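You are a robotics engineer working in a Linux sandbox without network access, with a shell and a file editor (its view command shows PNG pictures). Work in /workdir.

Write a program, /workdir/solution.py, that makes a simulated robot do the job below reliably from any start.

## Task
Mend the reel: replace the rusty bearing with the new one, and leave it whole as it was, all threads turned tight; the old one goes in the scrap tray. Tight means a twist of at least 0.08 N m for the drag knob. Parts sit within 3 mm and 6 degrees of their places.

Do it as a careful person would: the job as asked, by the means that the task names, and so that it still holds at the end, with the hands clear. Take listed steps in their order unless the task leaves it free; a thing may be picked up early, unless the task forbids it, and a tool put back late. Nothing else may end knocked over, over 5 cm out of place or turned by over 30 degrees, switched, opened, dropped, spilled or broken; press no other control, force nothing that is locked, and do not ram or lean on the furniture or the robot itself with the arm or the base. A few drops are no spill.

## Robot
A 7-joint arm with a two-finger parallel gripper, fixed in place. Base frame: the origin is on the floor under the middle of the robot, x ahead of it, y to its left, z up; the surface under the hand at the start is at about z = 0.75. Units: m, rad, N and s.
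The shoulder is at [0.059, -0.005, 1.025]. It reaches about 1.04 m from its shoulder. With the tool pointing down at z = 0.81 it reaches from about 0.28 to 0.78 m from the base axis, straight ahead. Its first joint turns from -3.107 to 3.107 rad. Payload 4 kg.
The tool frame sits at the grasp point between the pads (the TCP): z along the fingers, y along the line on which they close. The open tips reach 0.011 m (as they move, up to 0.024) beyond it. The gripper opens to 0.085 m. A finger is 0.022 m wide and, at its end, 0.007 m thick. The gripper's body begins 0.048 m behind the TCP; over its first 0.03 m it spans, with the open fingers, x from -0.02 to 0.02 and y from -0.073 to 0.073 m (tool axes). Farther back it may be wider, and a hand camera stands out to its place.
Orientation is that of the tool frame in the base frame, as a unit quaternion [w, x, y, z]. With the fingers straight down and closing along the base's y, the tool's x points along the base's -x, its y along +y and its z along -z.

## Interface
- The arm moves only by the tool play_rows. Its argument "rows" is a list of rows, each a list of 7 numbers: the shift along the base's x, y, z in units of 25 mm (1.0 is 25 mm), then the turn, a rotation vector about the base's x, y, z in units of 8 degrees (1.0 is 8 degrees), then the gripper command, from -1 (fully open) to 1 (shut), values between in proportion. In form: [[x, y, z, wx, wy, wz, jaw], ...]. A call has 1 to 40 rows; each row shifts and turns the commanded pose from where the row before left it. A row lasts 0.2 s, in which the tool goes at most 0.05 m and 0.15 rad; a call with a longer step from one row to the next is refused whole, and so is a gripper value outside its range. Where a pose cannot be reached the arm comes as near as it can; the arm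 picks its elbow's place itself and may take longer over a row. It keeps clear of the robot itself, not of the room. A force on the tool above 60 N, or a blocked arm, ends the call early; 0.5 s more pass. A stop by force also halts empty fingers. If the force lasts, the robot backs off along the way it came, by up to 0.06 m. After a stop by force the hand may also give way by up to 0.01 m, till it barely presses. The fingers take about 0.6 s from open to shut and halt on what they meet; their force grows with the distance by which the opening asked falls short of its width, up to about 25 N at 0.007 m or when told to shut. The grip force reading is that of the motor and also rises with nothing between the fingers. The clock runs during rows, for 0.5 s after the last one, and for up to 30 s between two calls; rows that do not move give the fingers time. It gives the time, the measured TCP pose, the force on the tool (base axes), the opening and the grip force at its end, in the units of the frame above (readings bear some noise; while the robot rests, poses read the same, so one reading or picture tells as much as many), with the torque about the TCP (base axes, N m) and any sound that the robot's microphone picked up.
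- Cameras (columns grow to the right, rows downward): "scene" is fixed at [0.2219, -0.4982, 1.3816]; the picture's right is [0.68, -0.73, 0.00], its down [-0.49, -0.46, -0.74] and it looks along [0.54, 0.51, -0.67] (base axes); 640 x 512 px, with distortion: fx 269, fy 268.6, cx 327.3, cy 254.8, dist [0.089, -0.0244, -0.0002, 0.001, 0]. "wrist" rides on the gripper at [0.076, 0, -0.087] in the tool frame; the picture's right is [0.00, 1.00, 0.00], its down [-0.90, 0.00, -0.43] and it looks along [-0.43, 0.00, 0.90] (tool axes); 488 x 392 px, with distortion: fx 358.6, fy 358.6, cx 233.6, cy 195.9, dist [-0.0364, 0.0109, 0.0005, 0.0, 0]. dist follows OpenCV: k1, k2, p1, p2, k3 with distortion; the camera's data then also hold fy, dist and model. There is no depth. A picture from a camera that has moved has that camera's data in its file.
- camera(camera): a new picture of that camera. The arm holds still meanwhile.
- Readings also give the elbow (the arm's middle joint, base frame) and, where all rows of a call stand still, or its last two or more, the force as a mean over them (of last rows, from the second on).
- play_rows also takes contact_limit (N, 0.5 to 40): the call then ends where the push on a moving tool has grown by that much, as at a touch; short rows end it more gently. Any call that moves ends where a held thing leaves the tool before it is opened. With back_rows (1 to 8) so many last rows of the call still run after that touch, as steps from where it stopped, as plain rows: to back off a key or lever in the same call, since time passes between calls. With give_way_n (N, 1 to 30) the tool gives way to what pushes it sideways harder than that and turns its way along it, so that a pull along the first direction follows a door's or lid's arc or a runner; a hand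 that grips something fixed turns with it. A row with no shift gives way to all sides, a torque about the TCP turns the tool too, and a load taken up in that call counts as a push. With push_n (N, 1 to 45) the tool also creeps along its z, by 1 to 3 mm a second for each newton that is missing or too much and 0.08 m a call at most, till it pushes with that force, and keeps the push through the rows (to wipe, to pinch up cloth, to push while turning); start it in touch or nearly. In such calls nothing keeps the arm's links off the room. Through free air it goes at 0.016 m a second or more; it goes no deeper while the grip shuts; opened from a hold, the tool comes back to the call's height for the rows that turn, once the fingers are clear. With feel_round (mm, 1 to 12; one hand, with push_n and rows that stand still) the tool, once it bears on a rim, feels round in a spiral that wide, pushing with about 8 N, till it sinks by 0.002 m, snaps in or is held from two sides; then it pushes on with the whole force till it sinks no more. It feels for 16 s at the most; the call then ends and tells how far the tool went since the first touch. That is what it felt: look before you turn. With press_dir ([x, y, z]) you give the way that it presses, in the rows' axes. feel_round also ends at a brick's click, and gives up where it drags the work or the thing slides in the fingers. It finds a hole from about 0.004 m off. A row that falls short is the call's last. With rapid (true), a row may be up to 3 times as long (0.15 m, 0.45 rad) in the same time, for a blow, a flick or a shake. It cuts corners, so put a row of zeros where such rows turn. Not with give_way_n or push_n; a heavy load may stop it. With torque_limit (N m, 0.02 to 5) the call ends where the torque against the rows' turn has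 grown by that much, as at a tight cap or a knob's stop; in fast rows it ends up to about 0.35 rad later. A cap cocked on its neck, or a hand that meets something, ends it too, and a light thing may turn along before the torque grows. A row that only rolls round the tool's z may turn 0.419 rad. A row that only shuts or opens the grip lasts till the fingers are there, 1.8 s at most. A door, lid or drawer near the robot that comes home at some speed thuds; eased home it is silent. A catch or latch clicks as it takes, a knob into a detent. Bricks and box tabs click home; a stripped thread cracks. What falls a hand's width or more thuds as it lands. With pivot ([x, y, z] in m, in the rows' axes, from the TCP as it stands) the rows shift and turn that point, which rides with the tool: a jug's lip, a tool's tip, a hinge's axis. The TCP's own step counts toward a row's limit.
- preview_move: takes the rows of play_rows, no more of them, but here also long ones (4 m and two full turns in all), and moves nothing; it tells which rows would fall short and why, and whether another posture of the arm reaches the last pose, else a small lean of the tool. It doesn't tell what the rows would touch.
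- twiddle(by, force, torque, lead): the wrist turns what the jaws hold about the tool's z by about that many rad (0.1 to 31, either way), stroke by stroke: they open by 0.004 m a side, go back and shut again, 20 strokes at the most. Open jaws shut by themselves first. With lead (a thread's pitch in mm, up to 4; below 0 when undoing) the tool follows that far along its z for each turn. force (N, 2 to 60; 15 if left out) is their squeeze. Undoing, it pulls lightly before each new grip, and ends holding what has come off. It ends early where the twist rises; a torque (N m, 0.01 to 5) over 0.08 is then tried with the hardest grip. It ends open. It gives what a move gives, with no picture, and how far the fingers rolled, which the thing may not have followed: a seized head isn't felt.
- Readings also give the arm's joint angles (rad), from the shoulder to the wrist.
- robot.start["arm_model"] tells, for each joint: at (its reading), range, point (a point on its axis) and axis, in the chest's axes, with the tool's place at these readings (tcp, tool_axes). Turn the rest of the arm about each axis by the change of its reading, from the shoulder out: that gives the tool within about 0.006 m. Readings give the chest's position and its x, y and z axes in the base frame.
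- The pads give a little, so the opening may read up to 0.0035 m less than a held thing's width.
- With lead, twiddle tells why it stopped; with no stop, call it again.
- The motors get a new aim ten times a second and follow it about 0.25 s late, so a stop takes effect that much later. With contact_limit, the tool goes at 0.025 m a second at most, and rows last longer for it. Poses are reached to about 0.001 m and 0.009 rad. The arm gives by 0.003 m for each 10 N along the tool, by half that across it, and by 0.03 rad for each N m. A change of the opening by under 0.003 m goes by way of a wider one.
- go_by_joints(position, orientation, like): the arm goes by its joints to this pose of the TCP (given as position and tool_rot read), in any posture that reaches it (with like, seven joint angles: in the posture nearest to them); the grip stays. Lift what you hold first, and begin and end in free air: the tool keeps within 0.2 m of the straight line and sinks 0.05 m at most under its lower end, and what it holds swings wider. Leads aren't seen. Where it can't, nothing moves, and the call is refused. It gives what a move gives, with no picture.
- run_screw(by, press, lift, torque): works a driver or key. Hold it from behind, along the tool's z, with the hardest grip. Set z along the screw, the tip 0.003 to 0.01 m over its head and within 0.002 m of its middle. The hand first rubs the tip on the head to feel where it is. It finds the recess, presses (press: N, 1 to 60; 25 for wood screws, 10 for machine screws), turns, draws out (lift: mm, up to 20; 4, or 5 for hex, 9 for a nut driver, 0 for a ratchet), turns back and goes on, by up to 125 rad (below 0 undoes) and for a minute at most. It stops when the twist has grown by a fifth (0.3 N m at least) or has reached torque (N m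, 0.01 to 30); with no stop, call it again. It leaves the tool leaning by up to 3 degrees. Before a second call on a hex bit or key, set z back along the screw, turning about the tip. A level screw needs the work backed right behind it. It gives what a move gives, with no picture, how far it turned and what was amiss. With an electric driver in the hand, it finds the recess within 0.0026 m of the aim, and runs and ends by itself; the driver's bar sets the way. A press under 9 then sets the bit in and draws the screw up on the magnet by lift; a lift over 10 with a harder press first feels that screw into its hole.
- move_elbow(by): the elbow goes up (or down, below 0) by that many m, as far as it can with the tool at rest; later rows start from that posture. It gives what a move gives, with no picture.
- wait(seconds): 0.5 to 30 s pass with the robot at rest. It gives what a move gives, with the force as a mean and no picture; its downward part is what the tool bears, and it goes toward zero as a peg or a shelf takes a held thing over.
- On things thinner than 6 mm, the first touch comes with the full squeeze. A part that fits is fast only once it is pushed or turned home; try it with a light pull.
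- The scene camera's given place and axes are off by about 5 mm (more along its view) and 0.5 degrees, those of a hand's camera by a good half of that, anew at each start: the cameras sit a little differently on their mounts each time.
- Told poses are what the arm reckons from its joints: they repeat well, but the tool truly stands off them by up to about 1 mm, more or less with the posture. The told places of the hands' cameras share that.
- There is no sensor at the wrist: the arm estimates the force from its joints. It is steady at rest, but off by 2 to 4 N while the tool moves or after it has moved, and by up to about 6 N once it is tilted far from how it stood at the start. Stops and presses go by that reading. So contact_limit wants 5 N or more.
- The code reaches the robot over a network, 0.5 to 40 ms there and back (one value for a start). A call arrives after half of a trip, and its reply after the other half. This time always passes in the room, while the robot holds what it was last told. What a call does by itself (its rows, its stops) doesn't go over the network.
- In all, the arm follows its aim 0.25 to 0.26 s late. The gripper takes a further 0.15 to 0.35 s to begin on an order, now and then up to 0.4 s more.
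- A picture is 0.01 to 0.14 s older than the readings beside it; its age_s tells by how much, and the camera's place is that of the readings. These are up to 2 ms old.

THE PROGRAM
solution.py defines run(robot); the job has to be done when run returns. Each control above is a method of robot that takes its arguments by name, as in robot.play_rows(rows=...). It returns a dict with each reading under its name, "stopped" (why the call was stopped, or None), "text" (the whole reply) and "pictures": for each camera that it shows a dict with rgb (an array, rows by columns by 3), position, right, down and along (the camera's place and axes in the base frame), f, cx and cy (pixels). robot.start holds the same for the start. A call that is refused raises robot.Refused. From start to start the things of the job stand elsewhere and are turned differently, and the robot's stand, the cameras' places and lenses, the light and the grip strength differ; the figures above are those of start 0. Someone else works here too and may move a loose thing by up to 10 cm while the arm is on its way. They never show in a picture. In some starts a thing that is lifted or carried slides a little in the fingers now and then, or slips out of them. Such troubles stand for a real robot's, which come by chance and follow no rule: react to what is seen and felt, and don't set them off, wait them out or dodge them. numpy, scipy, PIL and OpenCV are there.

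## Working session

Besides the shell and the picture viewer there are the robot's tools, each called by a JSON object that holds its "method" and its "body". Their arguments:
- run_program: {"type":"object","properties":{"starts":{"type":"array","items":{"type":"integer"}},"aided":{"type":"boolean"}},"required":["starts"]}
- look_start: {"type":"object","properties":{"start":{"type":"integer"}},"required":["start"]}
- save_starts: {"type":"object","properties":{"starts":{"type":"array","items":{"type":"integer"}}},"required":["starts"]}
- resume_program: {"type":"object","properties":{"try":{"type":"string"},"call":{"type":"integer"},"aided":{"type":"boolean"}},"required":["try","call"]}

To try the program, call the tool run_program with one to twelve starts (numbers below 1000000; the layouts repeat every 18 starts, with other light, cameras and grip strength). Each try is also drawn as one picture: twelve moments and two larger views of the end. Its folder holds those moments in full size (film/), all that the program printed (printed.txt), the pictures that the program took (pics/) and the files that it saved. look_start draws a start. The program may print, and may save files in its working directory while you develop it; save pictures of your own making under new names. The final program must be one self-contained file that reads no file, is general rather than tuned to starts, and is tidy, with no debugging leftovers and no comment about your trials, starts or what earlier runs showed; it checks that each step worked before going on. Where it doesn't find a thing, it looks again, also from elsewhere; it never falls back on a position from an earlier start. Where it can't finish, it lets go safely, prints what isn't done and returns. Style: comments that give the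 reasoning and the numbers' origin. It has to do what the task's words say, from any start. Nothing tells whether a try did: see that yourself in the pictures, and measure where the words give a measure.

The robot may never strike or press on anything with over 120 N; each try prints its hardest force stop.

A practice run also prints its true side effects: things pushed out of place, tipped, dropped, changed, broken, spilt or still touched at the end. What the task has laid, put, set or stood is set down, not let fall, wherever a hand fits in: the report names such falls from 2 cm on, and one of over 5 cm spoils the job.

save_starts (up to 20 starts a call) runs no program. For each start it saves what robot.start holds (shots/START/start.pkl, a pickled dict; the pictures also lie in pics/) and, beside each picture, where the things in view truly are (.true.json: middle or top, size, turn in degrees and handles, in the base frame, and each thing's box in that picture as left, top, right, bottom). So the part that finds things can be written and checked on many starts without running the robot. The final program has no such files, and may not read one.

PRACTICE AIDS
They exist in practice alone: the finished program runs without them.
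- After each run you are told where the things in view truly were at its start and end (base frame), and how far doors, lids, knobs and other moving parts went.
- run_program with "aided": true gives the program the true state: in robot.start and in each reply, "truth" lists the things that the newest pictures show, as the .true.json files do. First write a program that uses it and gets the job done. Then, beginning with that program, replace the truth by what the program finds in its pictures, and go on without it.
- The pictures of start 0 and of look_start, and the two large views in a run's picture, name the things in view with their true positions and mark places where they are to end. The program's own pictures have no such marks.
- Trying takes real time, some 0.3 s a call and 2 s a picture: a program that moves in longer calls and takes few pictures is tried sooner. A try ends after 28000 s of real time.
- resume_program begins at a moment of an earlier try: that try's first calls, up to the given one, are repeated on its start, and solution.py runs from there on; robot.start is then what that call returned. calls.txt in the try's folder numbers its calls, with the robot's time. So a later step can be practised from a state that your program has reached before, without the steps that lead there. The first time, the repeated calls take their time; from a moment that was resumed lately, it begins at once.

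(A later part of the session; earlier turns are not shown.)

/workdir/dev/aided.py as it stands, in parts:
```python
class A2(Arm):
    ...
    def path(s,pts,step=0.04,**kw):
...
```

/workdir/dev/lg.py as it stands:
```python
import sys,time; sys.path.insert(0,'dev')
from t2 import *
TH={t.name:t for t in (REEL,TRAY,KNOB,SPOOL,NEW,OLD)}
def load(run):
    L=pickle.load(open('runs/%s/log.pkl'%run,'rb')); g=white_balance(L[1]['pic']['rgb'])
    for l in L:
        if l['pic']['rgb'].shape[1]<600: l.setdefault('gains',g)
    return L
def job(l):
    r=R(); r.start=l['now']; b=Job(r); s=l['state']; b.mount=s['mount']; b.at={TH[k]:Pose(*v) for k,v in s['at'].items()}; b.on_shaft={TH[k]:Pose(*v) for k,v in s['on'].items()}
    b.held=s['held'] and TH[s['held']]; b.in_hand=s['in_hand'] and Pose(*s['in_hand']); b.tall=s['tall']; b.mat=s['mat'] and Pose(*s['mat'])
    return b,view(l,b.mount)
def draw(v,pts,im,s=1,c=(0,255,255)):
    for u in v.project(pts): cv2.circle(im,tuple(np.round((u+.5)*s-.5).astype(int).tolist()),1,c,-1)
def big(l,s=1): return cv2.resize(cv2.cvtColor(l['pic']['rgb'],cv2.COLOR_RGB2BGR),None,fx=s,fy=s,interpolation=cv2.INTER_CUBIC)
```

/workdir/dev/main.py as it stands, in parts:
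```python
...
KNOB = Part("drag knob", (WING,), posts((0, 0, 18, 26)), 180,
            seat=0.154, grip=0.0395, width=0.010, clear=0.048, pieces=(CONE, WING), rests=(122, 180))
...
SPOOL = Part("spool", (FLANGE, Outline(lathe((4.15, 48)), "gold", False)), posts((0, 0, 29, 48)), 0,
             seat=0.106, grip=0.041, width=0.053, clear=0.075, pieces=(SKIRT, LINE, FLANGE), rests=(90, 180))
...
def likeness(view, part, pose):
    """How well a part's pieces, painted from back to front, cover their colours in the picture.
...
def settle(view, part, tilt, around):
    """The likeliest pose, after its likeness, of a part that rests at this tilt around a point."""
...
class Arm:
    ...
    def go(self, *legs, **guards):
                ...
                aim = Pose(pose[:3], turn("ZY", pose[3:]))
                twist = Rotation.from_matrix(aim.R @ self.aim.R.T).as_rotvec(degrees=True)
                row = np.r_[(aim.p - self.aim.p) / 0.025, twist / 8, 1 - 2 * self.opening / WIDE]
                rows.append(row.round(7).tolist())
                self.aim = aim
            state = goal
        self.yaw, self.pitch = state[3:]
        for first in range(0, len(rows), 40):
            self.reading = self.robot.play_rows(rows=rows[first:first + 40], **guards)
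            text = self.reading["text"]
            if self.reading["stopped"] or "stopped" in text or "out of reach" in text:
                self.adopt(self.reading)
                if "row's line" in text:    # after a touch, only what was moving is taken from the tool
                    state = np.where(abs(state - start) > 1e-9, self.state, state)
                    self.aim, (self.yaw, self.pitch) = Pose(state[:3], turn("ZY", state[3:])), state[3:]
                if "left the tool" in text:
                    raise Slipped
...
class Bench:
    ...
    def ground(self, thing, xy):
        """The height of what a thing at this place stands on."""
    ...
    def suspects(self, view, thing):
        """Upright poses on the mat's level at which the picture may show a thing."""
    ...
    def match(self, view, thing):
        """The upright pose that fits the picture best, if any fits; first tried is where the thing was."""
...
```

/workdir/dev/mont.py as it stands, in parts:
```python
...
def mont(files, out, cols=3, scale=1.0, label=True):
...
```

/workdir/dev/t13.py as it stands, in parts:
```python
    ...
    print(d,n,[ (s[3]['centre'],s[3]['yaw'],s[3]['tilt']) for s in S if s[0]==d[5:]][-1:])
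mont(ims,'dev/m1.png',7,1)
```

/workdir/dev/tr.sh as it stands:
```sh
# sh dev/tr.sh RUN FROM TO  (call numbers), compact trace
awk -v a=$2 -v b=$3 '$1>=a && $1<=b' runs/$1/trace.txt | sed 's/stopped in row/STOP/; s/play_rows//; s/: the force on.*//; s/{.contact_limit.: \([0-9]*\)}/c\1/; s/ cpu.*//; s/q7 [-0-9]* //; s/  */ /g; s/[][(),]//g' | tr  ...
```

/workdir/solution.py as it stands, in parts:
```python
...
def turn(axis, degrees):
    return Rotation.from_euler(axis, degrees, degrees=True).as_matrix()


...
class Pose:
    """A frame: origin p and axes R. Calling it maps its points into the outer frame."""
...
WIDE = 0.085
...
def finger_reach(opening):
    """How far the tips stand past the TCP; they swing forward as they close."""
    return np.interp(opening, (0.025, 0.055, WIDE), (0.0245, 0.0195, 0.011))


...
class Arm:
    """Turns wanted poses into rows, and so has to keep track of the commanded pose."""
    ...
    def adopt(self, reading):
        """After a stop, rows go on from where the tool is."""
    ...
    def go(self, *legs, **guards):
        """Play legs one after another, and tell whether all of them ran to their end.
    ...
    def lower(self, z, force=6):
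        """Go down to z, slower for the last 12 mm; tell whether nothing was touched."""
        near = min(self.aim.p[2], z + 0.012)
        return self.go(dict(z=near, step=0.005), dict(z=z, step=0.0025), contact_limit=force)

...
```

```bash
cd /workdir && awk '$1>=71 && $1<=119' runs/031_start131/trace.txt | sed 's/play_rows//; s/: the force on.*//; s/{.contact_limit.: \([0-9]*\)}/c\1/; s/ cpu.*//; s/q7 [-0-9]* //; s/  */ /g; s/[][(),]//g' | tr -d "'" | cut -c1-170
```

```text
 71 174.1 picture 7 move:drag/search:drag
 71 174.1 LANDED drag knob -62.8 95.0 11.0 tilt 122
 71 174.1 TRUE MOVE drag knob 0.625 -0.37 0.927 0.562 -0.275 0.771 63.0 122
 71 174.1 find drag knob at 558.9 -269.8 760.0 yaw 62.4 tilt 0 err -3.1 5.2 2.0 true 0.562 -0.275 0.771 63.0 122
 72 178.7 travel 15 p 559.3 -269.4 859.8 yaw 272.8 F 0.3 0.2 2.5 Tz 0.22 o 0.0489 
 73 178.7 picture 8 move:drag/fetch:drag/reach_for:drag/approach:drag
 73 178.7 find drag knob at 570.4 -279.1 778.5 yaw -120.0 tilt 122 err -1.1 1.4 0.7 true 0.562 -0.275 0.771 63.0 122
 74 181.1 travel 7 p 570.1 -279.9 878.4 yaw 300.2 F 1.3 0.4 2.0 Tz 0.06 o 0.0489 
 75 181.1 picture 9 move:drag/fetch:drag/reach_for:drag/approach:drag
 75 181.1 find drag knob at 570.4 -279.1 778.5 yaw -117.0 tilt 122 err -1.4 0.9 0.7 true 0.562 -0.275 0.771 63.0 122
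 76 183.6 travel 5 p 570.7 -279.5 877.5 yaw 288.0 F 0.7 -1.3 1.8 Tz -0.07 o 0.0489 
 77 188.8 travel 23 p 560.9 -273.8 850.4 yaw 152.9 lean 0 q -0.6 0.8 -0.1 1.3 0.1 1.0 -0.0 F 1.2 1.4 0.0 Tz 0.19 o 0.0567 
 78 190.7 stand_up:drag 6 p 560.8 -273.4 850.5 yaw 152.9 lean 35 q -0.5 0.6 -0.0 2.0 0.1 -0.1 -0.1 F 0.9 -0.4 2.1 Tz 0.01 o 0.0567 
 79 194.2 stand_up:drag 15 c6 p 560.9 -273.9 790.0 yaw 152.9 lean 35 q -0.5 0.7 0.0 2.0 0.1 -0.3 -0.1 F -1.3 -0.1 2.4 Tz 0.38 o 0.0567 
 80 195.8 stand_up:drag 1 p 560.8 -274.0 790.3 yaw 152.9 lean 35 q -0.5 0.7 0.0 2.0 0.1 -0.3 -0.1 F -0.2 -1.9 2.9 Tz 0.33 o 0.0356 
 81 198.6 stand_up:drag 11 p 560.9 -273.4 851.2 yaw 152.9 lean 0 q -0.6 0.8 -0.1 1.3 0.1 1.0 -0.1 F 2.1 0.5 1.4 Tz 0.0 o 0.0356 
 82 206.7 travel 19 p 522.7 -369.7 895.1 yaw 269.8 lean 0 q -1.0 0.9 -0.6 1.1 0.5 1.3 1.9 F 0.3 0.9 -0.1 Tz 0.03 o 0.0356 
 83 208.4 stand_up:drag 6 p 522.3 -369.4 895.4 yaw 270.1 lean 35 q -0.6 0.7 -0.3 1.6 1.0 0.9 1.3 F -0.7 1.0 1.8 Tz -0.03 o 0.0356 
 84 213.6 stand_up:drag 27 c6 p 522.5 -369.1 790.6 yaw 270.0 lean 35 q -0.5 0.9 -0.2 1.7 1.2 0.8 1.0 F -1.2 2.7 2.1 Tz 0.24 o 0.0356 stopped in row 23
 85 216.1 let_go:drag 6 p 522.6 -370.0 850.4 yaw 270.2 lean 0 q -1.0 1.0 -0.7 1.2 0.6 1.2 1.9 F 0.9 -0.7 1.2 Tz 0.14 o 0.0564 
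 86 216.1 picture 10 move:drag/fetch:drag/reach_for:drag/stand_up:drag/let_go:drag
 86 216.1 TRUE MOVE drag knob 0.562 -0.275 0.771 0.523 -0.413 0.771 175.0 122
 86 216.1 find drag knob not found true 0.523 -0.413 0.771 175.0 122
 87 219.3 travel 6 p 522.9 -369.2 1000.0 yaw 270.2 lean 0 q -1.0 0.8 -0.7 0.9 0.5 1.6 2.0 F 0.3 0.6 0.3 Tz 0.0 o 0.0564 
 88 219.3 picture 11 move:drag/fetch:drag/reach_for:drag/stand_up:drag/let_go:drag/search:drag
 88 219.3 find drag knob at 522.7 -400.1 778.5 yaw 0.0 tilt 122 err -0.3 1.9 0.7 true 0.523 -0.413 0.771 175.0 122
 88 219.3 STOOD drag knob seen tilt 122 true 122
 89 229.4 travel 40 p 523.0 -399.1 879.0 yaw 0.1 F 1.8 1.5 3.3 Tz -0.01 o 0.0484 
 90 229.4 picture 12 move:drag/fetch:drag/reach_for:drag/approach:drag
 90 229.4 find drag knob at 523.1 -402.1 778.5 yaw -6.0 tilt 122 err -1.0 -0.1 0.7 true 0.523 -0.413 0.771 175.0 122
 91 232.7 travel 4 p 522.8 -401.2 876.7 yaw 353.8 F 1.2 0.9 2.7 Tz 0.05 o 0.0484 
 92 236.5 travel 16 p 522.6 -408.2 883.0 yaw 84.2 lean 0 q -0.8 0.9 -0.1 1.0 0.1 1.2 -1.0 F 0.5 -0.3 0.8 Tz -0.01 o 0.0564 
 93 237.8 stand_up:drag 4 p 522.9 -408.1 883.2 yaw 84.1 lean 17 q -0.9 1.1 -0.2 0.7 -0.1 1.6 -0.9 F 1.4 -0.1 2.1 Tz 0.03 o 0.0564 
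 94 242.5 stand_up:drag 21 c6 p 522.7 -407.5 791.8 yaw 84.1 lean 17 q -0.9 1.1 -0.1 0.8 -0.1 1.4 -0.8 F 0.0 -0.8 1.7 Tz 0.12 o 0.0564 
 95 244.1 stand_up:drag 1 p 522.7 -407.4 791.9 yaw 84.1 lean 17 q -0.9 1.1 -0.1 0.8 -0.1 1.4 -0.8 F -0.5 0.4 3.1 Tz 0.02 o 0.0356 
 96 246.6 stand_up:drag 9 p 523.2 -407.9 852.8 yaw 83.8 lean 0 q -0.8 0.9 -0.1 1.1 0.1 1.2 -1.0 F 1.7 0.2 1.5 Tz -0.02 o 0.0356 
 97 257.2 travel 28 p 523.0 -371.1 894.6 yaw 270.0 lean 0 q -1.0 0.9 -0.8 1.1 0.6 1.3 1.9 F 0.4 1.1 0.8 Tz 0.05 o 0.0356 
 98 259.0 stand_up:drag 6 p 523.1 -370.4 894.6 yaw 270.2 lean 35 q -1.0 1.3 -0.9 0.3 0.4 2.0 2.2 F 2.1 -2.2 0.1 Tz 0.17 o 0.0356 
 99 264.4 stand_up:drag 27 c6 p 522.7 -370.3 787.6 yaw 270.1 lean 35 q -1.0 1.4 -0.8 0.4 0.4 1.8 2.2 F 0.8 -2.0 1.9 Tz 0.1 o 0.0356 stopped in row 25
100 266.5 let_go:drag 6 p 522.7 -370.7 847.4 yaw 270.0 lean 0 q -1.0 1.0 -0.7 1.2 0.6 1.2 1.9 F 0.1 0.9 1.4 Tz -0.13 o 0.0564 
101 266.5 picture 13 move:drag/fetch:drag/reach_for:drag/stand_up:drag/let_go:drag
101 266.5 TRUE MOVE drag knob 0.523 -0.413 0.771 0.523 -0.335 0.771 0.0 122
101 266.5 find drag knob at 522.5 -344.3 778.5 yaw 180.0 tilt 122 err -0.5 1.8 0.7 true 0.523 -0.335 0.771 0.0 122
101 266.5 STOOD drag knob seen tilt 122 true 122
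102 277.1 travel 40 p 523.4 -344.8 878.6 yaw 0.1 F 0.1 1.1 2.3 Tz -0.12 o 0.0484 
103 277.1 picture 14 move:drag/fetch:drag/reach_for:drag/approach:drag
103 277.1 find drag knob not found true 0.523 -0.335 0.771 0.0 122
104 280.6 travel 7 p 522.1 -344.8 999.2 yaw 0.2 F 0.5 0.0 2.3 Tz -0.07 o 0.0484 
105 280.6 picture 15 move:drag/fetch:drag/reach_for:drag/approach:drag/search:drag
105 280.6 find drag knob not found true 0.523 -0.335 0.771 0.0 122
106 284.8 travel 7 p 541.3 -315.8 1099.2 yaw 357.3 F -0.5 0.7 1.8 Tz -0.05 o 0.0484 
107 284.8 picture 16 move:drag/fetch:drag/reach_for:drag/approach:drag/search:drag
107 284.8 find drag knob not found true 0.523 -0.335 0.771 0.0 122
108 295.8 travel 40 p 630.6 -271.2 1051.2 yaw 270.2 F 0.3 -0.8 2.4 Tz 0.05 o 0.0484 
109 295.8 picture 17 move:drag/fetch:drag/reach_for:drag/approach:drag/search:drag
109 295.8 find drag knob at 522.7 -344.7 778.5 yaw 180.0 tilt 122 err -0.3 1.3 0.7 true 0.523 -0.335 0.771 0.0 122
110 306.5 travel 40 p 522.5 -344.8 908.4 yaw 0.2 F -0.5 0.2 2.0 Tz 0.02 o 0.0484 
111 307.2 travel 1 p 522.7 -345.3 881.0 yaw 0.2 F 0.2 0.1 2.8 Tz 0.07 o 0.0484 
112 307.2 picture 18 move:drag/fetch:drag/reach_for:drag/approach:drag
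112 307.2 find drag knob at 522.7 -346.6 778.5 yaw -177.0 tilt 122 err -0.9 -0.6 0.7 true 0.523 -0.335 0.771 0.0 122
113 310.2 travel 4 p 522.2 -347.1 879.6 yaw 3.1 F -0.5 0.6 2.9 Tz 0.08 o 0.0484 
114 311.7 travel 4 p 522.2 -345.4 853.7 yaw 3.1 lean 0 q -0.4 0.8 0.5 1.3 -0.4 1.1 -2.2 F 0.9 0.2 1.6 Tz -0.01 o 0.0564 
115 312.6 stand_up:drag 2 p 522.2 -345.4 853.8 yaw 3.0 lean 0 q -0.4 0.8 0.5 1.3 -0.4 1.1 -2.2 F 1.1 0.5 1.8 Tz 0.0 o 0.0564 
116 316.1 stand_up:drag 15 c6 p 522.2 -344.9 793.9 yaw 3.0 lean 0 q -0.4 0.9 0.5 1.3 -0.4 1.0 -2.1 F 0.1 2.1 0.7 Tz 0.23 o 0.0564 
117 317.6 stand_up:drag 1 p 523.0 -345.2 798.4 yaw 3.1 lean 0 q -0.4 0.9 0.5 1.3 -0.4 1.0 -2.1 F 0.0 1.0 9.1 Tz -0.04 o 0.0172 
118 319.5 stand_up:drag 7 p 522.3 -345.0 853.8 yaw 3.0 lean 0 q -0.4 0.8 0.5 1.3 -0.4 1.1 -2.2 F 0.0 -0.7 0.8 Tz -0.12 o 0.0143 
119 329.0 travel 39 p 521.8 -358.7 895.2 yaw 150.5 lean 0 q -0.7 0.8 -0.1 1.2 0.1 1.2 0.1 F -0.5 0.2 2.3 Tz 0.08 o 0.0 heard: thud | stopped in row 24: the held thing lef
119 329.0 EVENT move:drag/fetch:drag/reach_for:drag/stand_up:drag/travel 521.8 -358.7 895.2 heard: thud stopped in row 24: the held thing left the tool; the commanded pos
119 329.0 RAISED Slipped move:drag/fetch:drag/reach_for:drag/stand_up:drag/travel
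```

```bash
cd /workdir && sh dev/tr.sh 031_start130 97 136; ls runs/031_start131 runs/031_start131/film | head -40
```

```text
 97 207.3 travel 4 p 474.6 -302.9 991.6 yaw 270.3 F 1.3 -1.1 -0.7 Tz -0.05 o 0.0613 heard: thud | stopped: forced left the tool
 97 207.3 RAISED Slipped move:spool/park/travel
 98 209.3 move:spool wait 0 {seconds: 1.5} p 474.8 -302.9 991.5 yaw 270.3 F 1.2 -1.5 -1.0 Tz -0.05 o 0.0613 
 99 210.8 move:spool 2 p 474.8 -302.9 991.5 yaw 270.4 F 1.1 -1.5 -0.6 Tz -0.03 o 0.0753 
100 212.0 travel 3 p 474.8 -303.2 1000.3 yaw 270.3 F 1.4 -0.8 0.2 Tz -0.21 o 0.0753 
101 212.0 picture 14 move:spool/search:spool
101 212.0 LANDED reel spool -101.5 76.4 24.0 tilt 180
101 212.0 TRUE MOVE reel spool 0.524 -0.371 0.89 0.423 -0.294 0.784 -161.0 180
101 212.0 find spool not found true 0.423 -0.294 0.784 -161.0 180
102 220.9 travel 40 p 446.6 -306.0 1100.1 yaw 5.8 F 1.0 -1.6 -0.3 Tz -0.09 o 0.0753 
103 222.1 travel 3 p 444.6 -306.2 1099.6 yaw 351.5 F 0.9 -1.5 -0.1 Tz 0.04 o 0.0753 
104 222.1 picture 15 move:spool/search:spool
104 222.1 find spool at 419.4 -293.6 760.0 yaw -3.2 tilt 0 err -3.6 0.4 0.0 true 0.423 -0.294 0.784 -161.0 180
105 231.2 travel 35 p 418.9 -293.3 862.1 yaw 225.1 F 0.3 -1.3 0.0 Tz -0.13 o 0.0753 
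106 231.2 picture 16 move:spool/fetch:spool/reach_for:spool/approach:spool
106 231.2 find spool not found true 0.423 -0.294 0.784 -161.0 180
107 233.6 travel 7 p 419.4 -293.7 1001.1 yaw 225.0 F -0.4 -0.3 -0.5 Tz -0.08 o 0.0753 
108 233.6 picture 17 move:spool/fetch:spool/reach_for:spool/approach:spool/search:spool
108 233.6 find spool at 424.3 -292.0 760.0 yaw 2.8 tilt 0 err 1.3 2.0 0.0 true 0.423 -0.294 0.784 -161.0 180
109 236.3 travel 9 p 423.5 -292.3 861.6 yaw 210.3 F 0.9 -0.9 1.1 Tz -0.02 o 0.0753 
110 236.3 picture 18 move:spool/fetch:spool/reach_for:spool/approach:spool
110 236.3 find spool not found true 0.423 -0.294 0.784 -161.0 180
111 244.9 travel 38 p 445.2 -310.2 1100.2 yaw 351.5 F -0.2 -0.6 -0.9 Tz 0.01 o 0.0753 
112 244.9 picture 19 move:spool/fetch:spool/reach_for:spool/approach:spool/search:spool
112 244.9 find spool at 419.9 -294.0 760.0 yaw -6.3 tilt 0 err -3.1 -0.0 0.0 true 0.423 -0.294 0.784 -161.0 180
113 253.9 travel 35 p 419.1 -294.1 862.3 yaw 225.2 F 0.2 -0.6 0.4 Tz -0.01 o 0.0753 
114 253.9 picture 20 move:spool/fetch:spool/reach_for:spool/approach:spool
114 253.9 find spool not found true 0.423 -0.294 0.784 -161.0 180
115 257.8 travel 13 p 602.2 -431.9 954.3 yaw 270.0 F 1.5 -0.2 0.1 Tz -0.05 o 0.0753 
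116 257.8 picture 21 move:spool/fetch:spool/reach_for:spool/approach:spool/search:spool
116 257.8 find spool not found true 0.423 -0.294 0.784 -161.0 180
117 260.3 travel 8 p 616.8 -333.0 1051.4 yaw 270.2 F 0.6 0.5 -0.7 Tz -0.1 o 0.0753 
118 260.3 picture 22 move:spool/fetch:spool/reach_for:spool/approach:spool/search:spool
118 260.3 find spool at 421.0 -293.8 807.5 yaw 0.0 tilt 180 err -2.0 0.2 -0.5 true 0.423 -0.294 0.784 -161.0 180
119 263.7 travel 11 p 421.0 -294.2 909.7 yaw 270.2 F -0.6 -1.0 -0.3 Tz 0.0 o 0.0753 
120 263.7 picture 23 move:spool/fetch:spool/reach_for:spool/approach:spool
120 263.7 find spool not found true 0.423 -0.294 0.784 -161.0 180
121 266.8 travel 11 p 538.2 -271.2 1049.6 yaw 270.0 F 0.6 0.1 -0.9 Tz -0.12 o 0.0753 
122 266.8 picture 24 move:spool/fetch:spool/reach_for:spool/approach:spool/search:spool
122 266.8 find spool at 421.4 -294.1 807.5 yaw 3.0 tilt 180 err -1.6 -0.1 -0.5 true 0.423 -0.294 0.784 -161.0 180
123 269.4 travel 8 p 420.9 -295.0 908.7 yaw 270.0 F 1.2 -1.6 -0.4 Tz -0.08 o 0.0753 
124 269.4 picture 25 move:spool/fetch:spool/reach_for:spool/approach:spool
124 269.4 find spool not found true 0.423 -0.294 0.784 -161.0 180
125 271.6 travel 7 p 445.7 -308.9 1050.8 yaw 270.2 F -0.5 -0.7 0.4 Tz -0.03 o 0.0753 
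126 271.6 picture 26 move:spool/fetch:spool/reach_for:spool/approach:spool/search:spool
126 271.6 find spool at 423.3 -291.2 760.0 yaw -0.9 tilt 0 err 0.3 2.8 0.0 true 0.423 -0.294 0.784 -161.0 180
127 275.0 travel 12 p 423.5 -292.1 860.8 yaw 210.3 F 0.4 0.3 0.4 Tz 0.03 o 0.0753 
128 275.0 picture 27 move:spool/fetch:spool/reach_for:spool/approach:spool
128 275.0 find spool not found true 0.423 -0.294 0.784 -161.0 180
129 279.1 travel 16 p 430.9 -408.0 1050.0 yaw 270.5 F -0.8 -0.6 -0.2 Tz -0.02 o 0.0753 
130 279.1 picture 28 move:spool/fetch:spool/reach_for:spool/approach:spool/search:spool
130 279.1 find spool not found true 0.423 -0.294 0.784 -161.0 180
131 281.5 travel 7 p 510.1 -469.6 1050.1 yaw 270.4 F 0.0 -1.4 -0.4 Tz -0.03 o 0.0753 
132 281.5 picture 29 move:spool/fetch:spool/reach_for:spool/approach:spool/search:spool
132 281.5 find spool not found true 0.423 -0.294 0.784 -161.0 180
133 285.8 travel 17 p 557.5 -133.5 1049.9 yaw 270.4 F 1.0 -0.9 -0.3 Tz -0.07 o 0.0753 
134 285.8 picture 30 move:spool/fetch:spool/reach_for:spool/approach:spool/search:spool
134 285.8 find spool not found true 0.423 -0.294 0.784 -161.0 180
135 290.2 travel 12 p 335.3 -222.9 1050.4 yaw 270.4 F 0.2 -0.9 -0.6 Tz -0.06 o 0.0753 
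136 290.2 picture 31 move:spool/fetch:spool/reach_for:spool/approach:spool/search:spool
136 290.2 find spool at 421.6 -294.0 807.5 yaw 0.0 tilt 180 err -1.4 0.0 -0.5 true 0.423 -0.294 0.784 -161.0 180
136 290.2 RAISED Failed the spool cannot be located well enough move:spool/fetch:spool/reach_for:spool/approach:spool
runs/031_start131:
calls.txt
film
film.png
log.pkl
pics
printed.txt
solution.py
trace.txt

runs/031_start131/film:
00_0s.png
01_21s.png
02_48s.png
03_64s.png
04_80s.png
05_103s.png
06_125s.png
07_169s.png
08_207s.png
09_247s.png
10_312s.png
11_364s.png
```

```bash
cd /workdir && for d in runs/0*; do if [ -f $d/trace.txt ] && ! grep -q DROP $d/trace.txt; then n=$(grep -c "RAISED Slipped" $d/trace.txt); e=$(tail -1 $d/trace.txt | cut -c1-30); echo "$(basename $d) $n"; fi; done | awk '{t++; if ($2>0) {s++; print}} END {print t, s}'; for d in runs/0*; do if [ -f $d/trace.txt ] && ! grep -q DROP $d/trace.txt; then grep -H -A12 "RAISED Slipped" $d/trace.txt | grep -E "RAISED|TRUE MOVE" | cut -c6-150; fi; done
```

```text
014_start0 1
016_start5 2
020_start112 1
020_start116 1
029_start135 2
029_start148 1
63 6
014_start0/trace.txt:324 657.6 RAISED Slipped  withdraw/park/search:reel/travel
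016_start5/trace.txt: 69 154.4 RAISED Slipped  move:drag/park/touch_down
016_start5/trace.txt:133 262.1 RAISED Slipped  move:spool/refit/approach:reel/travel
020_start112/trace.txt: 80 174.7 RAISED Slipped  move:spool/fetch:spool
020_start116/trace.txt:155 313.8 RAISED Slipped  move:drag/refit
029_start135/trace.txt:148 324.5 RAISED Slipped  move:drag/refit
029_start135/trace.txt:174 363.2 RAISED Slipped  move:drag/refit
029_start148/trace.txt:149 309.8 RAISED Slipped  move:drag/refit
```

```bash
cd /workdir && rm -rf /tmp/src_v6 && cp -r src /tmp/src_v6 && sed -n 70,78p runs/031_start131/calls.txt | cut -c1-150; cat > dev/exp_roll.py <<'EOF'

def run(robot):
    arm = Arm(robot)
    def say(tag):
        r = arm.reading; t = [t for t in robot.camera(camera="wrist")["truth"] if t["name"] == "drag knob"]
        print(tag, np.round(np.array(r["position"]) * 1000, 1), r["contact_force"], r["opening"], r["finger_force"], t and (t[0]["centre"], t[0]["tilt"]), r["text"].split("\n")[-1][:100] if "stop" in r["text"] else "")
    pose = Pose([0.5704, -0.2791, 0.7785], turn("ZX", [-117, 122]))
    width = 0.036
    pivot = pose(np.array([0, 0, 0.002])); top = 153
    tcp = pivot + [0, 0, finger_reach(width) - 0.006]
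    arm.go(dict(xy=tcp[:2], yaw=333, opening=width + 0.02))
    arm.lower(tcp[2]); say("down")
    arm.go(dict(opening=width - 0.003)); say("gripped")
    d = -turn("z", top)[:2, 0]
    for k in range(4):
        rows = [[*(d * 0.002 / 0.025), 0, 0, 0, 0, 1 - 2 * arm.opening / WIDE]] * 4
        arm.adopt(robot.play_rows(rows=np.array(rows).tolist(), push_n=8)); say("drag %d" % k)
    arm.go(dict(opening=width + 0.02)); say("open")
    arm.go(dict(z=0.86)); say("up")
EOF
cat src/*.py dev/exp_roll.py > solution.py
```

```text
70 174.1 s play_rows
71 174.1 s camera
72 178.7 s play_rows
73 178.7 s camera
74 181.1 s play_rows
75 181.1 s camera
76 183.6 s play_rows
77 188.8 s play_rows
78 190.7 s play_rows
```

{"method": "resume_program", "body": {"try": "031_start131", "call": 76, "aided": true}}

```text
start 131: the program ran to its end; ended at 199 s after 17 calls; force stops 0; side effects: none; picture: runs/032_start131/film.png
truly, at the start (base frame, m): new bearing middle [0.66, -0.235, 0.771], turned -90.0 degrees; reel spool middle [0.625, -0.37, 0.89], turned -90.0 degrees; drag knob middle [0.625, -0.37, 0.927], turned -90.0 degrees; scrap tray top [0.56, -0.505, 0.764], turned -90.0 degrees
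truly, at the end (base frame, m): new bearing middle [0.661, -0.235, 0.771], turned -90.0 degrees; reel spool middle [0.632, -0.37, 0.89], turned -95.0 degrees; drag knob middle [0.562, -0.276, 0.771], turned 66.0 degrees; scrap tray top [0.56, -0.505, 0.764], turned -90.0 degrees; fishing reel middle [0.646, -0.367, 0.842], turned -95.0 degrees; reel work board middle [0.616, -0.37, 0.761], turned -90.0 degrees; scale hook middle [0.781, -0.383, 0.757], turned to -0.1 degrees (shut -100.0, open 100.0); scrap tray middle [0.56, -0.505, 0.768], turned -90.0 degrees; battery lid middle [0.85, -0.385, 0.778], turned to -0.0 degrees (shut 0.0, open 120.0); fish scale middle [0.905, -0.385, 0.764], turned -91.0 degrees; small link pack middle [0.917, -0.235, 0.754], turned -77.0 degrees; link pack lid middle [0.953, -0.23, 0.76], turned to -0.0 degrees (shut 0.0, open 170.0)
truly, parts that move: scale hook turns from -100 (shut) to 100 (open) degrees: -0.1 at the start, -0.1 to -0.1 on the way, -0.1 at the end; battery lid turns from 0 (shut) to 120 (open) degrees: -0 at the start, -0 to -0 on the way, -0 at the end; link pack lid turns from 0 (shut) to 170 (open) degrees: -0 at the start, -0 to -0 on the way, -0 at the end
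down [ 568.4 -277.9  793.5] [0.2, -0.5, 2.2] 0.0567 0.1 ([0.562, -0.275, 0.771], 122) 
gripped [ 568.4 -277.9  793.5] [0.1, 0.1, 2.4] 0.0356 6.9 ([0.562, -0.275, 0.772], 124) 
drag 0 [ 575.4 -281.7  790.5] [-1.8, 0.5, 5.8] 0.0356 6.5 ([0.567, -0.277, 0.774], 103) 
drag 1 [ 576.6 -283.4  789.1] [-15.6, 4.6, 10.1] 0.0356 8.1 ([0.568, -0.279, 0.774], 101) 
drag 2 [ 581.7 -286.6  788.6] [-18.4, 6.2, 10.2] 0.0356 7.7 ([0.572, -0.282, 0.779], 83) 
drag 3 [ 587.2 -289.8  787.6] [-18.5, 7.4, 9.1] 0.0356 8.9 ([0.577, -0.284, 0.779], 81) 
open [ 592.2 -289.5  784.7] [-9.4, 5.3, 2.9] 0.0559 0.2 ([0.562, -0.276, 0.771], 122) 
up [ 597.4 -292.6  860.5] [1.6, -0.3, 0.7] 0.0559 0.0 ([0.562, -0.276, 0.771], 122)
```

```bash
cd /workdir && python3 - <<'EOF'
s=open('dev/exp_roll.py').read()
s=s.replace("""    arm.go(dict(opening=width - 0.003)); say("gripped")
    d = -turn("z", top)[:2, 0]
    for k in range(4):""","""    arm.go(dict(opening=0)); say("gripped")
    arm.go(dict(z=0.82), dict(xy=[0.54, -0.25], yaw=270)); arm.lower(0.78); say("set")
    arm.go(dict(opening=width - 0.003)); say("light")
    d = turn("z", 270)[:2, 0]
    for k in range(4):""")
open('dev/exp_roll.py','w').write(s)
EOF
cat src/*.py dev/exp_roll.py > solution.py
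```

```text
(no output)
```

{"method": "resume_program", "body": {"try": "031_start131", "call": 76, "aided": true}}

```text
start 131: the program ran to its end; ended at 205 s after 22 calls; force stops 0; side effects: none; picture: runs/033_start131/film.png
truly, at the start (base frame, m): new bearing middle [0.66, -0.235, 0.771], turned -90.0 degrees; reel spool middle [0.625, -0.37, 0.89], turned -90.0 degrees; drag knob middle [0.625, -0.37, 0.927], turned -90.0 degrees; scrap tray top [0.56, -0.505, 0.764], turned -90.0 degrees
truly, at the end (base frame, m): new bearing middle [0.66, -0.235, 0.771], turned -90.0 degrees; reel spool middle [0.624, -0.37, 0.89], turned -90.0 degrees; drag knob middle [0.541, -0.283, 0.773], turned 2.0 degrees; scrap tray top [0.56, -0.505, 0.764], turned -90.0 degrees; fishing reel middle [0.639, -0.366, 0.842], turned -90.0 degrees; reel work board middle [0.615, -0.37, 0.761], turned -90.0 degrees; scrap tray middle [0.56, -0.505, 0.768], turned -90.0 degrees; scale hook middle [0.781, -0.383, 0.757], turned to -0.1 degrees (shut -100.0, open 100.0); battery lid middle [0.85, -0.385, 0.778], turned to -0.0 degrees (shut 0.0, open 120.0); shad lure middle [0.884, -0.169, 0.757], turned -99.0 degrees; fish scale middle [0.905, -0.385, 0.764], turned -91.0 degrees; small link pack middle [0.917, -0.235, 0.754], turned -77.0 degrees; link pack lid middle [0.953, -0.23, 0.76], turned to -0.0 degrees (shut 0.0, open 170.0)
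truly, parts that move: scale hook turns from -100 (shut) to 100 (open) degrees: -0.1 at the start, -0.1 to -0.1 on the way, -0.1 at the end; battery lid turns from 0 (shut) to 120 (open) degrees: -0 at the start, -0 to -0 on the way, -0 at the end; link pack lid turns from 0 (shut) to 170 (open) degrees: -0 at the start, -0 to -0 on the way, -0 at the end
down [ 568.2 -278.2  793.6] [0.5, -0.5, 1.8] 0.0567 0.1 ([0.562, -0.275, 0.771], 122) 
gripped [ 568.8 -278.2  793.8] [-0.6, 0.9, 2.2] 0.0356 29.1 ([0.562, -0.274, 0.771], 122) 
set [ 539.7 -250.6  793.9] [1.7, 1.1, 3.0] 0.0356 28.9 ([0.54, -0.242, 0.771], 122) stopped in row 7: the force on the tool changed by as much as was asked; the commanded pose now lies
light [ 539.7 -250.6  793.9] [1.6, 1.0, 2.6] 0.0356 7.3 ([0.54, -0.242, 0.771], 122) 
drag 0 [ 540.2 -257.1  791.9] [-1.3, 2.9, 7.2] 0.0356 7.2 ([0.54, -0.247, 0.774], 100) 
drag 1 [ 540.4 -267.2  789.5] [1.2, 0.4, 5.0] 0.0356 7.2 ([0.54, -0.257, 0.781], 68) 
drag 2 [ 540.  -273.9  784.6] [2.5, 1.2, 4.2] 0.0356 7.5 ([0.54, -0.268, 0.781], 41) 
drag 3 [ 540.1 -279.8  782.2] [-0.3, 3.9, 8.1] 0.0356 7.9 ([0.54, -0.275, 0.78], 32) 
open [ 539.8 -282.4  780. ] [1.2, -0.8, 2.2] 0.0559 0.0 ([0.541, -0.283, 0.773], 0) 
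up [ 539.7 -282.4  858.2] [0.5, -0.3, 0.0] 0.0559 0.1 ([0.541, -0.283, 0.773], 0)
```

```bash
cd /workdir && cat > /tmp/t.py <<'EOF'
import sys; sys.path.insert(0,'dev')
from lg import *
ims=[]
for run,part,idx in (('031_start130',SPOOL,[14,15,16,17,22,23]),('031_start131',KNOB,[10,14,15,16]),('031_start137',KNOB,[7,8])):
    L=load(run)
    for i in idx:
        l=L[i]; b,v=job(l); b.fallen.add(part)
        S=b.suspects(v,part)
        res=sorted(((settle(v,part,tilt,np.r_[p.p[:2],b.ground(part,p.p)])+(tilt,)) for p in S for tilt in part.rests),key=lambda r:-r[0])
        up=b.match(v,part)
        print(run,i,len(S),[(round(r[0],2),r[2],np.round(r[1].p*1000).tolist()) for r in res[:2]],up and round(likeness(v,part,up),2))
        im=big(l); cv2.putText(im,run[-3:]+' '+str(i),(3,18),0,.6,(0,255,255),2); ims.append(im)
mont(ims,'dev/m1.png',4,.7)
EOF
python3 /tmp/t.py
```

```text
031_start130 14 1 [(np.float32(0.43), 180, [422.0, -295.0, 808.0]), (np.float32(0.22), 90, [413.0, -317.0, 789.0])] None
031_start130 15 8 [(np.float32(0.44), 180, [421.0, -294.0, 808.0]), (np.float32(0.28), 180, [523.0, -47.0, 798.0])] 0.41
031_start130 16 1 [(np.float32(0.52), 180, [422.0, -295.0, 808.0]), (np.float32(0.3), 90, [432.0, -290.0, 789.0])] None
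031_start130 17 1 [(np.float32(0.42), 180, [422.0, -295.0, 808.0]), (np.float32(0.22), 90, [414.0, -319.0, 789.0])] 0.42
031_start130 22 1 [(np.float32(0.58), 180, [421.0, -294.0, 808.0]), (np.float32(0.26), 90, [430.0, -316.0, 789.0])] None
031_start130 23 1 [(np.float32(0.49), 180, [422.0, -295.0, 808.0]), (np.float32(0.21), 90, [421.0, -318.0, 789.0])] None
031_start131 10 8 [(np.float32(0.45), 122, [601.0, -494.0, 783.0]), (np.float32(0.41), 122, [600.0, -481.0, 779.0])] None
031_start131 14 8 [(np.float32(0.55), 122, [523.0, -346.0, 779.0]), (np.float32(0.41), 180, [524.0, -339.0, 776.0])] None
031_start131 15 8 [(np.float32(0.47), 180, [522.0, -337.0, 776.0]), (np.float32(0.47), 180, [522.0, -337.0, 776.0])] None
031_start131 16 8 [(np.float32(0.4), 180, [553.0, -560.0, 790.0]), (np.float32(0.38), 122, [566.0, -560.0, 783.0])] None
031_start137 7 8 [(np.float32(0.47), 122, [612.0, -313.0, 779.0]), (np.float32(0.47), 122, [665.0, -327.0, 791.0])] 0.36
031_start137 8 8 [(np.float32(0.58), 122, [623.0, -118.0, 779.0]), (np.float32(0.54), 122, [668.0, -29.0, 769.0])] 0.57
```

View /workdir/dev/m1.png

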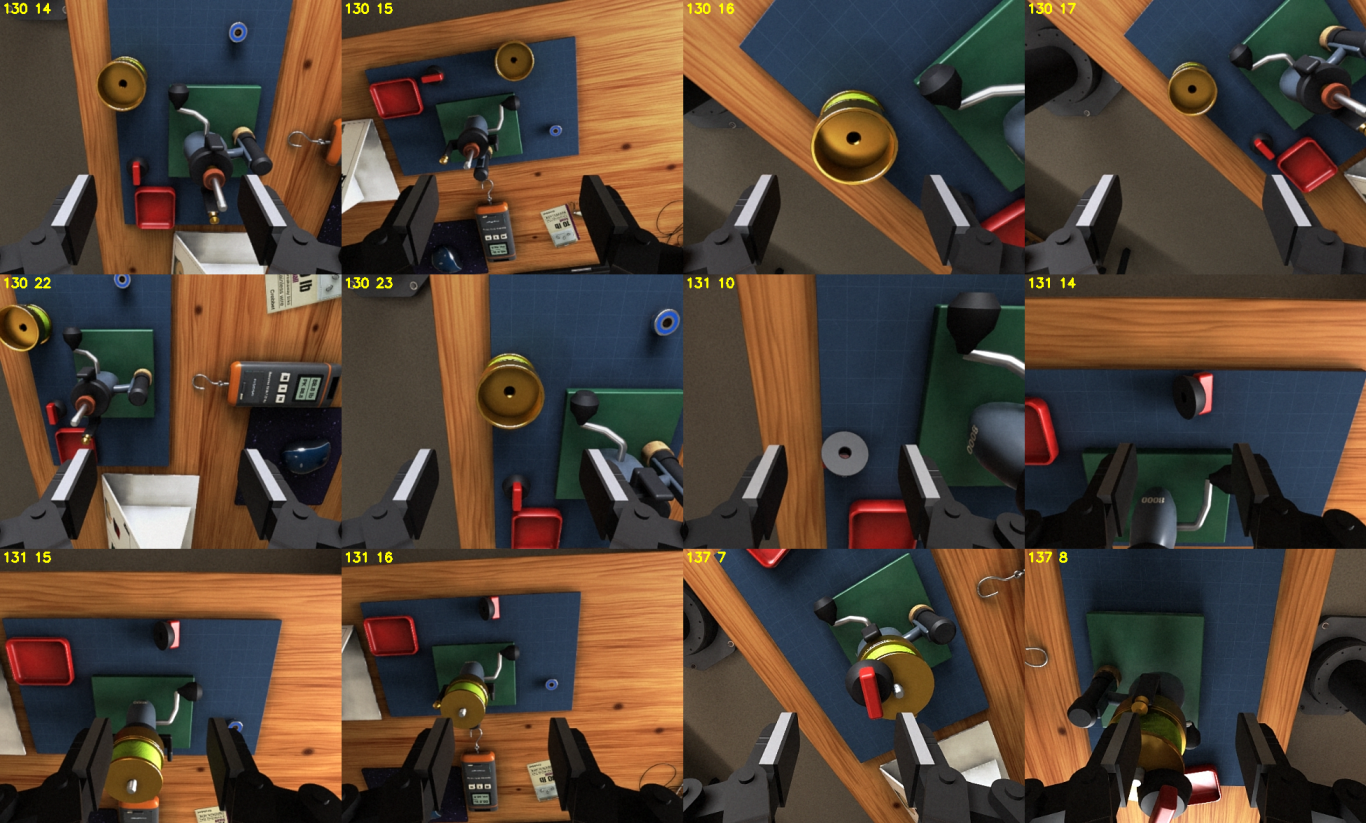

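```bash
cd /workdir && sh dev/tr.sh 031_start137 68 92; cat dev/t18.py; cat dev/ed.py
```

```text
 68 159.9 comes_free 1 p 675.1 -269.7 962.1 yaw 270.2 F 0.8 -1.7 0.9 Tz 0.02 o 0.0099 
 69 161.2 comes_free 4 c6 p 674.9 -269.4 969.1 yaw 270.1 F 0.2 -1.5 -0.2 Tz 0.07 o 0.0099 
 69 161.2 comes_free True
 70 162.9 fetch:drag 2 c8 p 674.9 -269.6 971.5 yaw 270.1 F 0.2 -1.3 -0.5 Tz 0.01 o 0.0099 
 70 162.9 DROP drag knob move:drag/park row 4 of 17
 71 167.1 travel 5 p 647.4 -242.2 989.3 yaw 240.1 F 0.3 0.9 -1.4 Tz 0.11 o 0.018 stopped: forced left the tool
 71 167.1 RAISED Slipped move:drag/park/travel
 72 169.1 move:drag wait 0 {seconds: 1.5} p 647.6 -241.9 989.3 yaw 240.2 F 0.5 1.1 -0.7 Tz 0.09 o 0.018 
 73 170.6 move:drag 2 p 647.7 -242.0 989.3 yaw 240.2 F -0.1 0.1 -0.7 Tz 0.03 o 0.048 
 74 171.7 travel 3 p 647.7 -242.5 1000.4 yaw 240.2 F -0.5 -1.3 0.7 Tz 0.16 o 0.048 
 75 171.7 picture 7 move:drag/search:drag
 75 171.7 LANDED drag knob -15.0 15.5 167.0 tilt 0
 75 171.7 TRUE MOVE drag knob 0.675 -0.27 0.927 0.66 -0.254 0.927 74.0 0
 75 171.7 find drag knob at 645.1 -311.5 763.2 yaw 76.8 tilt 0 err -14.9 -57.5 -150.8 true 0.66 -0.254 0.927 74.0 0
 76 179.0 travel 23 p 645.8 -311.7 948.6 yaw 91.6 F -0.3 0.0 2.1 Tz 0.05 o 0.048 
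 77 179.0 picture 8 move:drag/fetch:drag/reach_for:drag/approach:drag
 77 179.0 find drag knob at 615.3 -95.3 764.0 yaw 15.3 tilt 0 err -44.7 158.7 -150.0 true 0.66 -0.254 0.927 74.0 0
 78 185.3 travel 19 p 615.8 -96.4 862.9 yaw 194.9 F 0.2 0.0 0.8 Tz 0.21 o 0.048 
 79 185.3 picture 9 move:drag/fetch:drag/reach_for:drag/approach:drag
 79 185.3 TRUE MOVE drag knob 0.66 -0.254 0.927 0.527 -0.338 0.761 -102.0 122
 79 185.3 find drag knob not found true 0.527 -0.338 0.761 -102.0 122
 80 188.8 travel 7 p 616.3 -96.2 1000.0 yaw 194.9 F 2.4 0.0 0.7 Tz 0.12 o 0.048 
 81 188.8 picture 10 move:drag/fetch:drag/reach_for:drag/approach:drag/search:drag
 81 188.8 find drag knob not found true 0.527 -0.338 0.761 -102.0 122
 82 197.4 travel 31 p 583.0 -232.1 1099.6 yaw 6.9 F 1.2 -0.5 -3.8 Tz 0.13 o 0.048 
 83 197.4 picture 11 move:drag/fetch:drag/reach_for:drag/approach:drag/search:drag
 83 197.4 find drag knob at 514.7 -333.9 768.5 yaw 78.0 tilt 122 err -1.5 1.8 0.7 true 0.527 -0.338 0.761 -102.0 122
 84 207.9 travel 37 p 514.2 -333.6 867.8 yaw 258.1 F 1.5 -0.8 0.9 Tz 0.17 o 0.048 
 85 207.9 picture 12 move:drag/fetch:drag/reach_for:drag/approach:drag
 85 207.9 find drag knob at 516.1 -334.0 768.5 yaw 78.0 tilt 122 err -0.1 1.7 0.7 true 0.527 -0.338 0.761 -102.0 122
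 86 210.5 travel 4 p 516.4 -334.2 867.5 yaw 258.1 F 1.3 -0.8 1.1 Tz 0.23 o 0.048 
 87 214.2 travel 16 p 522.5 -335.2 841.6 yaw 168.2 lean 0 q -0.8 0.8 -0.3 1.3 0.3 1.0 0.2 F -2.5 -0.3 0.2 Tz 0.07 o 0.0561 
 88 215.6 stand_up:drag 4 p 522.8 -335.4 841.6 yaw 167.8 lean 17 q -0.7 1.0 -0.3 0.9 0.3 1.5 0.2 F 1.6 -0.9 1.0 Tz 0.13 o 0.0561 
 89 219.1 stand_up:drag 15 c6 p 522.5 -335.8 781.1 yaw 167.9 lean 17 q -0.7 1.1 -0.3 0.9 0.3 1.4 0.2 F 1.7 -0.6 -0.1 Tz 0.3 o 0.0561 
 90 220.7 stand_up:drag 1 p 522.2 -335.9 781.1 yaw 167.8 lean 17 q -0.7 1.1 -0.3 0.9 0.3 1.4 0.2 F 1.4 -0.9 1.0 Tz 0.29 o 0.0356 
 91 223.0 stand_up:drag 9 p 523.1 -335.3 841.0 yaw 168.1 lean 0 q -0.8 0.8 -0.3 1.3 0.3 1.0 0.2 F 0.6 -1.0 0.2 Tz 0.17 o 0.0356 
 92 230.5 travel 17 p 573.5 -269.2 894.1 yaw 269.8 lean 0 q -0.8 0.9 -0.7 1.2 0.6 1.3 1.7 F 0.1 -1.0 0.9 Tz 0.19 o 0.0356 
import sys,glob; sys.path.insert(0,'dev')
from lg import *
from collections import Counter
# find() with the toppled check on: verdict against the truth. args: glob, 1 = toppled pictures / 0 = upright ones, max per run
cnt=Counter()
for d in sorted(glob.glob(sys.argv[1])):
    L=load(d[5:]); n=0; out=[]
    for i,l in enumerate(L):
        if i<6: continue
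        for th in (KNOB,SPOOL):
            t=T(l,NAMES[th])
            if t and (t['tilt']>40)==(sys.argv[2]=='1') and .7<t['centre'][2]<.95 and l['state']['held']!=th.name:
                b,v=job(l); c=np.array([t['centre']])
                if not v.shows(c)[0] or (sys.argv[2]=='0' and not l['tag'].split('/')[-1].endswith(th.name.split()[0])): continue
                n+=1
                if n>int(sys.argv[3]): continue
                b.fallen={th}
                if sys.argv[2]=='1': b.forget(th)
                t0=time.process_time(); ok=b.find(v,th); p=b.where(th)
                e=ok and np.linalg.norm(p(np.array([0,0,th.bulk[0,3]/2]))-c[0])*1000
                k='none' if not ok else 'right' if abs(p.tilt-t['tilt'])<30 and e<6 else 'wrong'; cnt[th.name,k]+=1
                if k!='right' or sys.argv[2]=='1': out.append('%d:'%i+('-' if not ok else 't%.0f/%d e%.0f'%(p.tilt,t['tilt'],e)))
    if out: print(d[5:],'  '.join(out),'%.1fs'%(time.process_time()-t0))
print(cnt)
def sub(path, old, new, count=1):
    s=open(path).read()
    assert s.count(old)>=1, (path, old)
    open(path,'w').write(s.replace(old,new,count))
def between(path,a,b,new):
    s=open(path).read(); i=s.index(a); j=s.index(b,i); open(path,'w').write(s[:i]+new+s[j:])
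A='/workdir/src/a_things.py'; B='/workdir/src/b_vision.py'; C='/workdir/src/c_hand.py'; D='/workdir/src/d_bench.py'; E='/workdir/src/e_job.py'
```

```bash
cd /workdir && diff /tmp/src_v5/c_hand.py src/c_hand.py; diff /tmp/src_v5/e_job.py src/e_job.py | grep -v "^>" | head -80; diff /tmp/src_v5/d_bench.py src/d_bench.py | grep -v "^>" | head -70
```

```text
6a7
> ARM, WRIST = 0.735, 0.31    # of the reach: from shoulder to wrist, and from there to the TCP
28c29
<     points = np.vstack([points, lathe((38, 85), (46, 140), sides=16)])      # palm and wrist
---
>     points = np.vstack([points, lathe((38, 85), (46, 140), (46, 220), sides=16)])   # palm and wrist
41,44c42
<     """The highest TCP with the fingers down, 10 mm short of a straight arm.
< 
<     Of the arm's reach, 0.735 m lie between shoulder and wrist, and 0.31 m hang below that.
<     """
---
>     """The highest TCP with the fingers down, 10 mm short of a straight arm."""
46c44
<     return SHOULDER[2] + np.sqrt(np.maximum(0.735 ** 2 - out ** 2, 0)) - 0.31 - 0.01
---
>     return SHOULDER[2] + np.sqrt(np.maximum(ARM ** 2 - out ** 2, 0)) - WRIST - 0.01
5a6
47c48
<         for _ in range(6):
---
49a51,53
93a98,131
173c211
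<         arm.go(dict(opening=opening), dict(z=min(arm.aim.p[2] + HOVER, ceiling(arm.aim.p[:2])), step=0.015))
---
183c221
<     def free_spot(self, part):
---
199,203c237,241
<                 for yaw in yaws_at(xy, usual, 90 if part.period else 360):
<                     hand = Pose([*xy, MAT + part.grip], turn("z", yaw))
<                     room = min(self.room(hand(body), obstacles), *(half - np.abs([x, y])) * 1.5, 0.02,
<                                ceiling(xy) - (MAT + SHAFT_TIP + part.grip))
<                     options.append((room - cost - 1e-5 * abs(yaw - usual), xy, yaw))
---
293a332,333
30a31
61a63,67
135,136c141,142
<         if KNOB in self.on_shaft:
<             extra.append(lifted(CONE, self.on_shaft[KNOB].p[2]))
---
151a158,169
153c171
<         """The pose that fits the picture best, if any fits; first tried is where the thing was."""
---
158c176
<         fits = [fit([view], outlines, before, ANY_HEIGHT)] if before else []
---
160,162c178
<             depth = view.camera.p[2] - MAT
<             centre = view.camera(np.array([0, 0, -depth / view.camera.R[2, 2]]))
<             starts = candidates(view, thing, centre, depth)
---
164,165d179
<                 starts = [start for start in starts
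<                           if within(self.at[REEL], start.p, 0.33) and not self.screened(view, start.p)]
168,169d181
<             elif thing is REEL and self.mount is not None:  # its bare base has no front or back
<                 starts = [start for start in starts if start.R[:, 0] @ before.R[:, 0] > 0]
171c183,184
<         fits = [result for result in fits if plain(result) > 0]
---
173a187,193
179,180c199,204
<         if not pose:
<             return False
---
```

```bash
cd /workdir && cp /tmp/src_v5/c_hand.py src/c_hand.py && cat src/c_hand.py | sed -n 60,140p
```

```text
class Arm:
    """Turns wanted poses into rows, and so has to keep track of the commanded pose."""

    def __init__(self, robot):
        self.robot = robot
        self.opening = WIDE
        self.adopt(robot.start)

    @property
    def hand(self):
        """The measured hand frame."""
        w, x, y, z = self.reading["tool_rot"]
        return Pose(self.reading["position"], Rotation.from_quat([x, y, z, w]).as_matrix() @ OVER)

    @property
    def state(self):
        """The commanded x, y, z, yaw and pitch."""
        return np.r_[self.aim.p, self.yaw, self.pitch]

    def adopt(self, reading):
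        """After a stop, rows go on from where the tool is."""
        self.reading = reading
        self.aim = self.hand
        R = self.aim.R
        wound = middle_yaw(self.aim.p) + np.degrees(reading["joint angles"][6])
        self.yaw = nearest(np.degrees(np.arctan2(-R[0, 1], R[1, 1])), wound, 360)
        self.pitch = np.degrees(np.arctan2(-R[2, 0], R[2, 2]))

    def swing_to(self, xy, z, yaw):
        """Go by the joints into the plain elbow-up posture that all later rows rely on."""
        x, y, k, w = Rotation.from_matrix(turn("z", yaw) @ OVER).as_quat().tolist()
        like = [-np.radians(bearing_of(xy)), 0.5, 0, 1.2, 0, 1.4, np.radians(yaw - middle_yaw(xy))]
        self.adopt(self.robot.go_by_joints(position=[float(v) for v in (*xy, z)],
                                           orientation=[w, x, y, k], like=[float(q) for q in like]))

    def go(self, *legs, **guards):
        """Play legs one after another, and tell whether all of them ran to their end.

        A leg is a dict of what changes (xy, z, yaw, pitch, opening), and may limit the
        step of its rows.
        """
        rows = []
        start = state = self.state
        if not np.allclose(self.aim.R, turn("ZY", state[3:]), rtol=0, atol=1e-6):
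            legs = ({}, *legs)      # a first row takes out the lean left by a stop
        for leg in legs:
            goal = np.r_[leg.get("xy", state[:2]), leg.get("z", state[2]),
                         leg.get("yaw", state[3]), leg.get("pitch", state[4])]
            self.opening = leg.get("opening", self.opening)
            change = goal - state
            rolls_only = not change[[0, 1, 2, 4]].any() and goal[4] == 0
            count = max(np.linalg.norm(change[:3]) / leg.get("step", 0.04),
                        np.linalg.norm(change[3:]) / (22.5 if rolls_only else 8))
            for pose in np.linspace(state, goal, max(1, int(np.ceil(count - 1e-6))) + 1)[1:]:
                aim = Pose(pose[:3], turn("ZY", pose[3:]))
                twist = Rotation.from_matrix(aim.R @ self.aim.R.T).as_rotvec(degrees=True)
                row = np.r_[(aim.p - self.aim.p) / 0.025, twist / 8, 1 - 2 * self.opening / WIDE]
                rows.append(row.round(7).tolist())
                self.aim = aim
            state = goal
        self.yaw, self.pitch = state[3:]
        for first in range(0, len(rows), 40):
            self.reading = self.robot.play_rows(rows=rows[first:first + 40], **guards)
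            text = self.reading["text"]
            if self.reading["stopped"] or "stopped" in text or "out of reach" in text:
                self.adopt(self.reading)
                if "row's line" in text:    # after a touch, only what was moving is taken from the tool
                    state = np.where(abs(state - start) > 1e-9, self.state, state)
                    self.aim, (self.yaw, self.pitch) = Pose(state[:3], turn("ZY", state[3:])), state[3:]
                if "left the tool" in text:
                    raise Slipped
                return False
        return True

    def trim(self):
        """In free air, learn how the commanded pose has drifted from its record.

        Poses scatter by half a millimetre from move to move, so only a third is believed.
        """
        off = self.aim.inverse() @ self.hand
        self.aim = self.aim.nudged(np.r_[off.p, Rotation.from_matrix(off.R).as_rotvec()] / 3)
```

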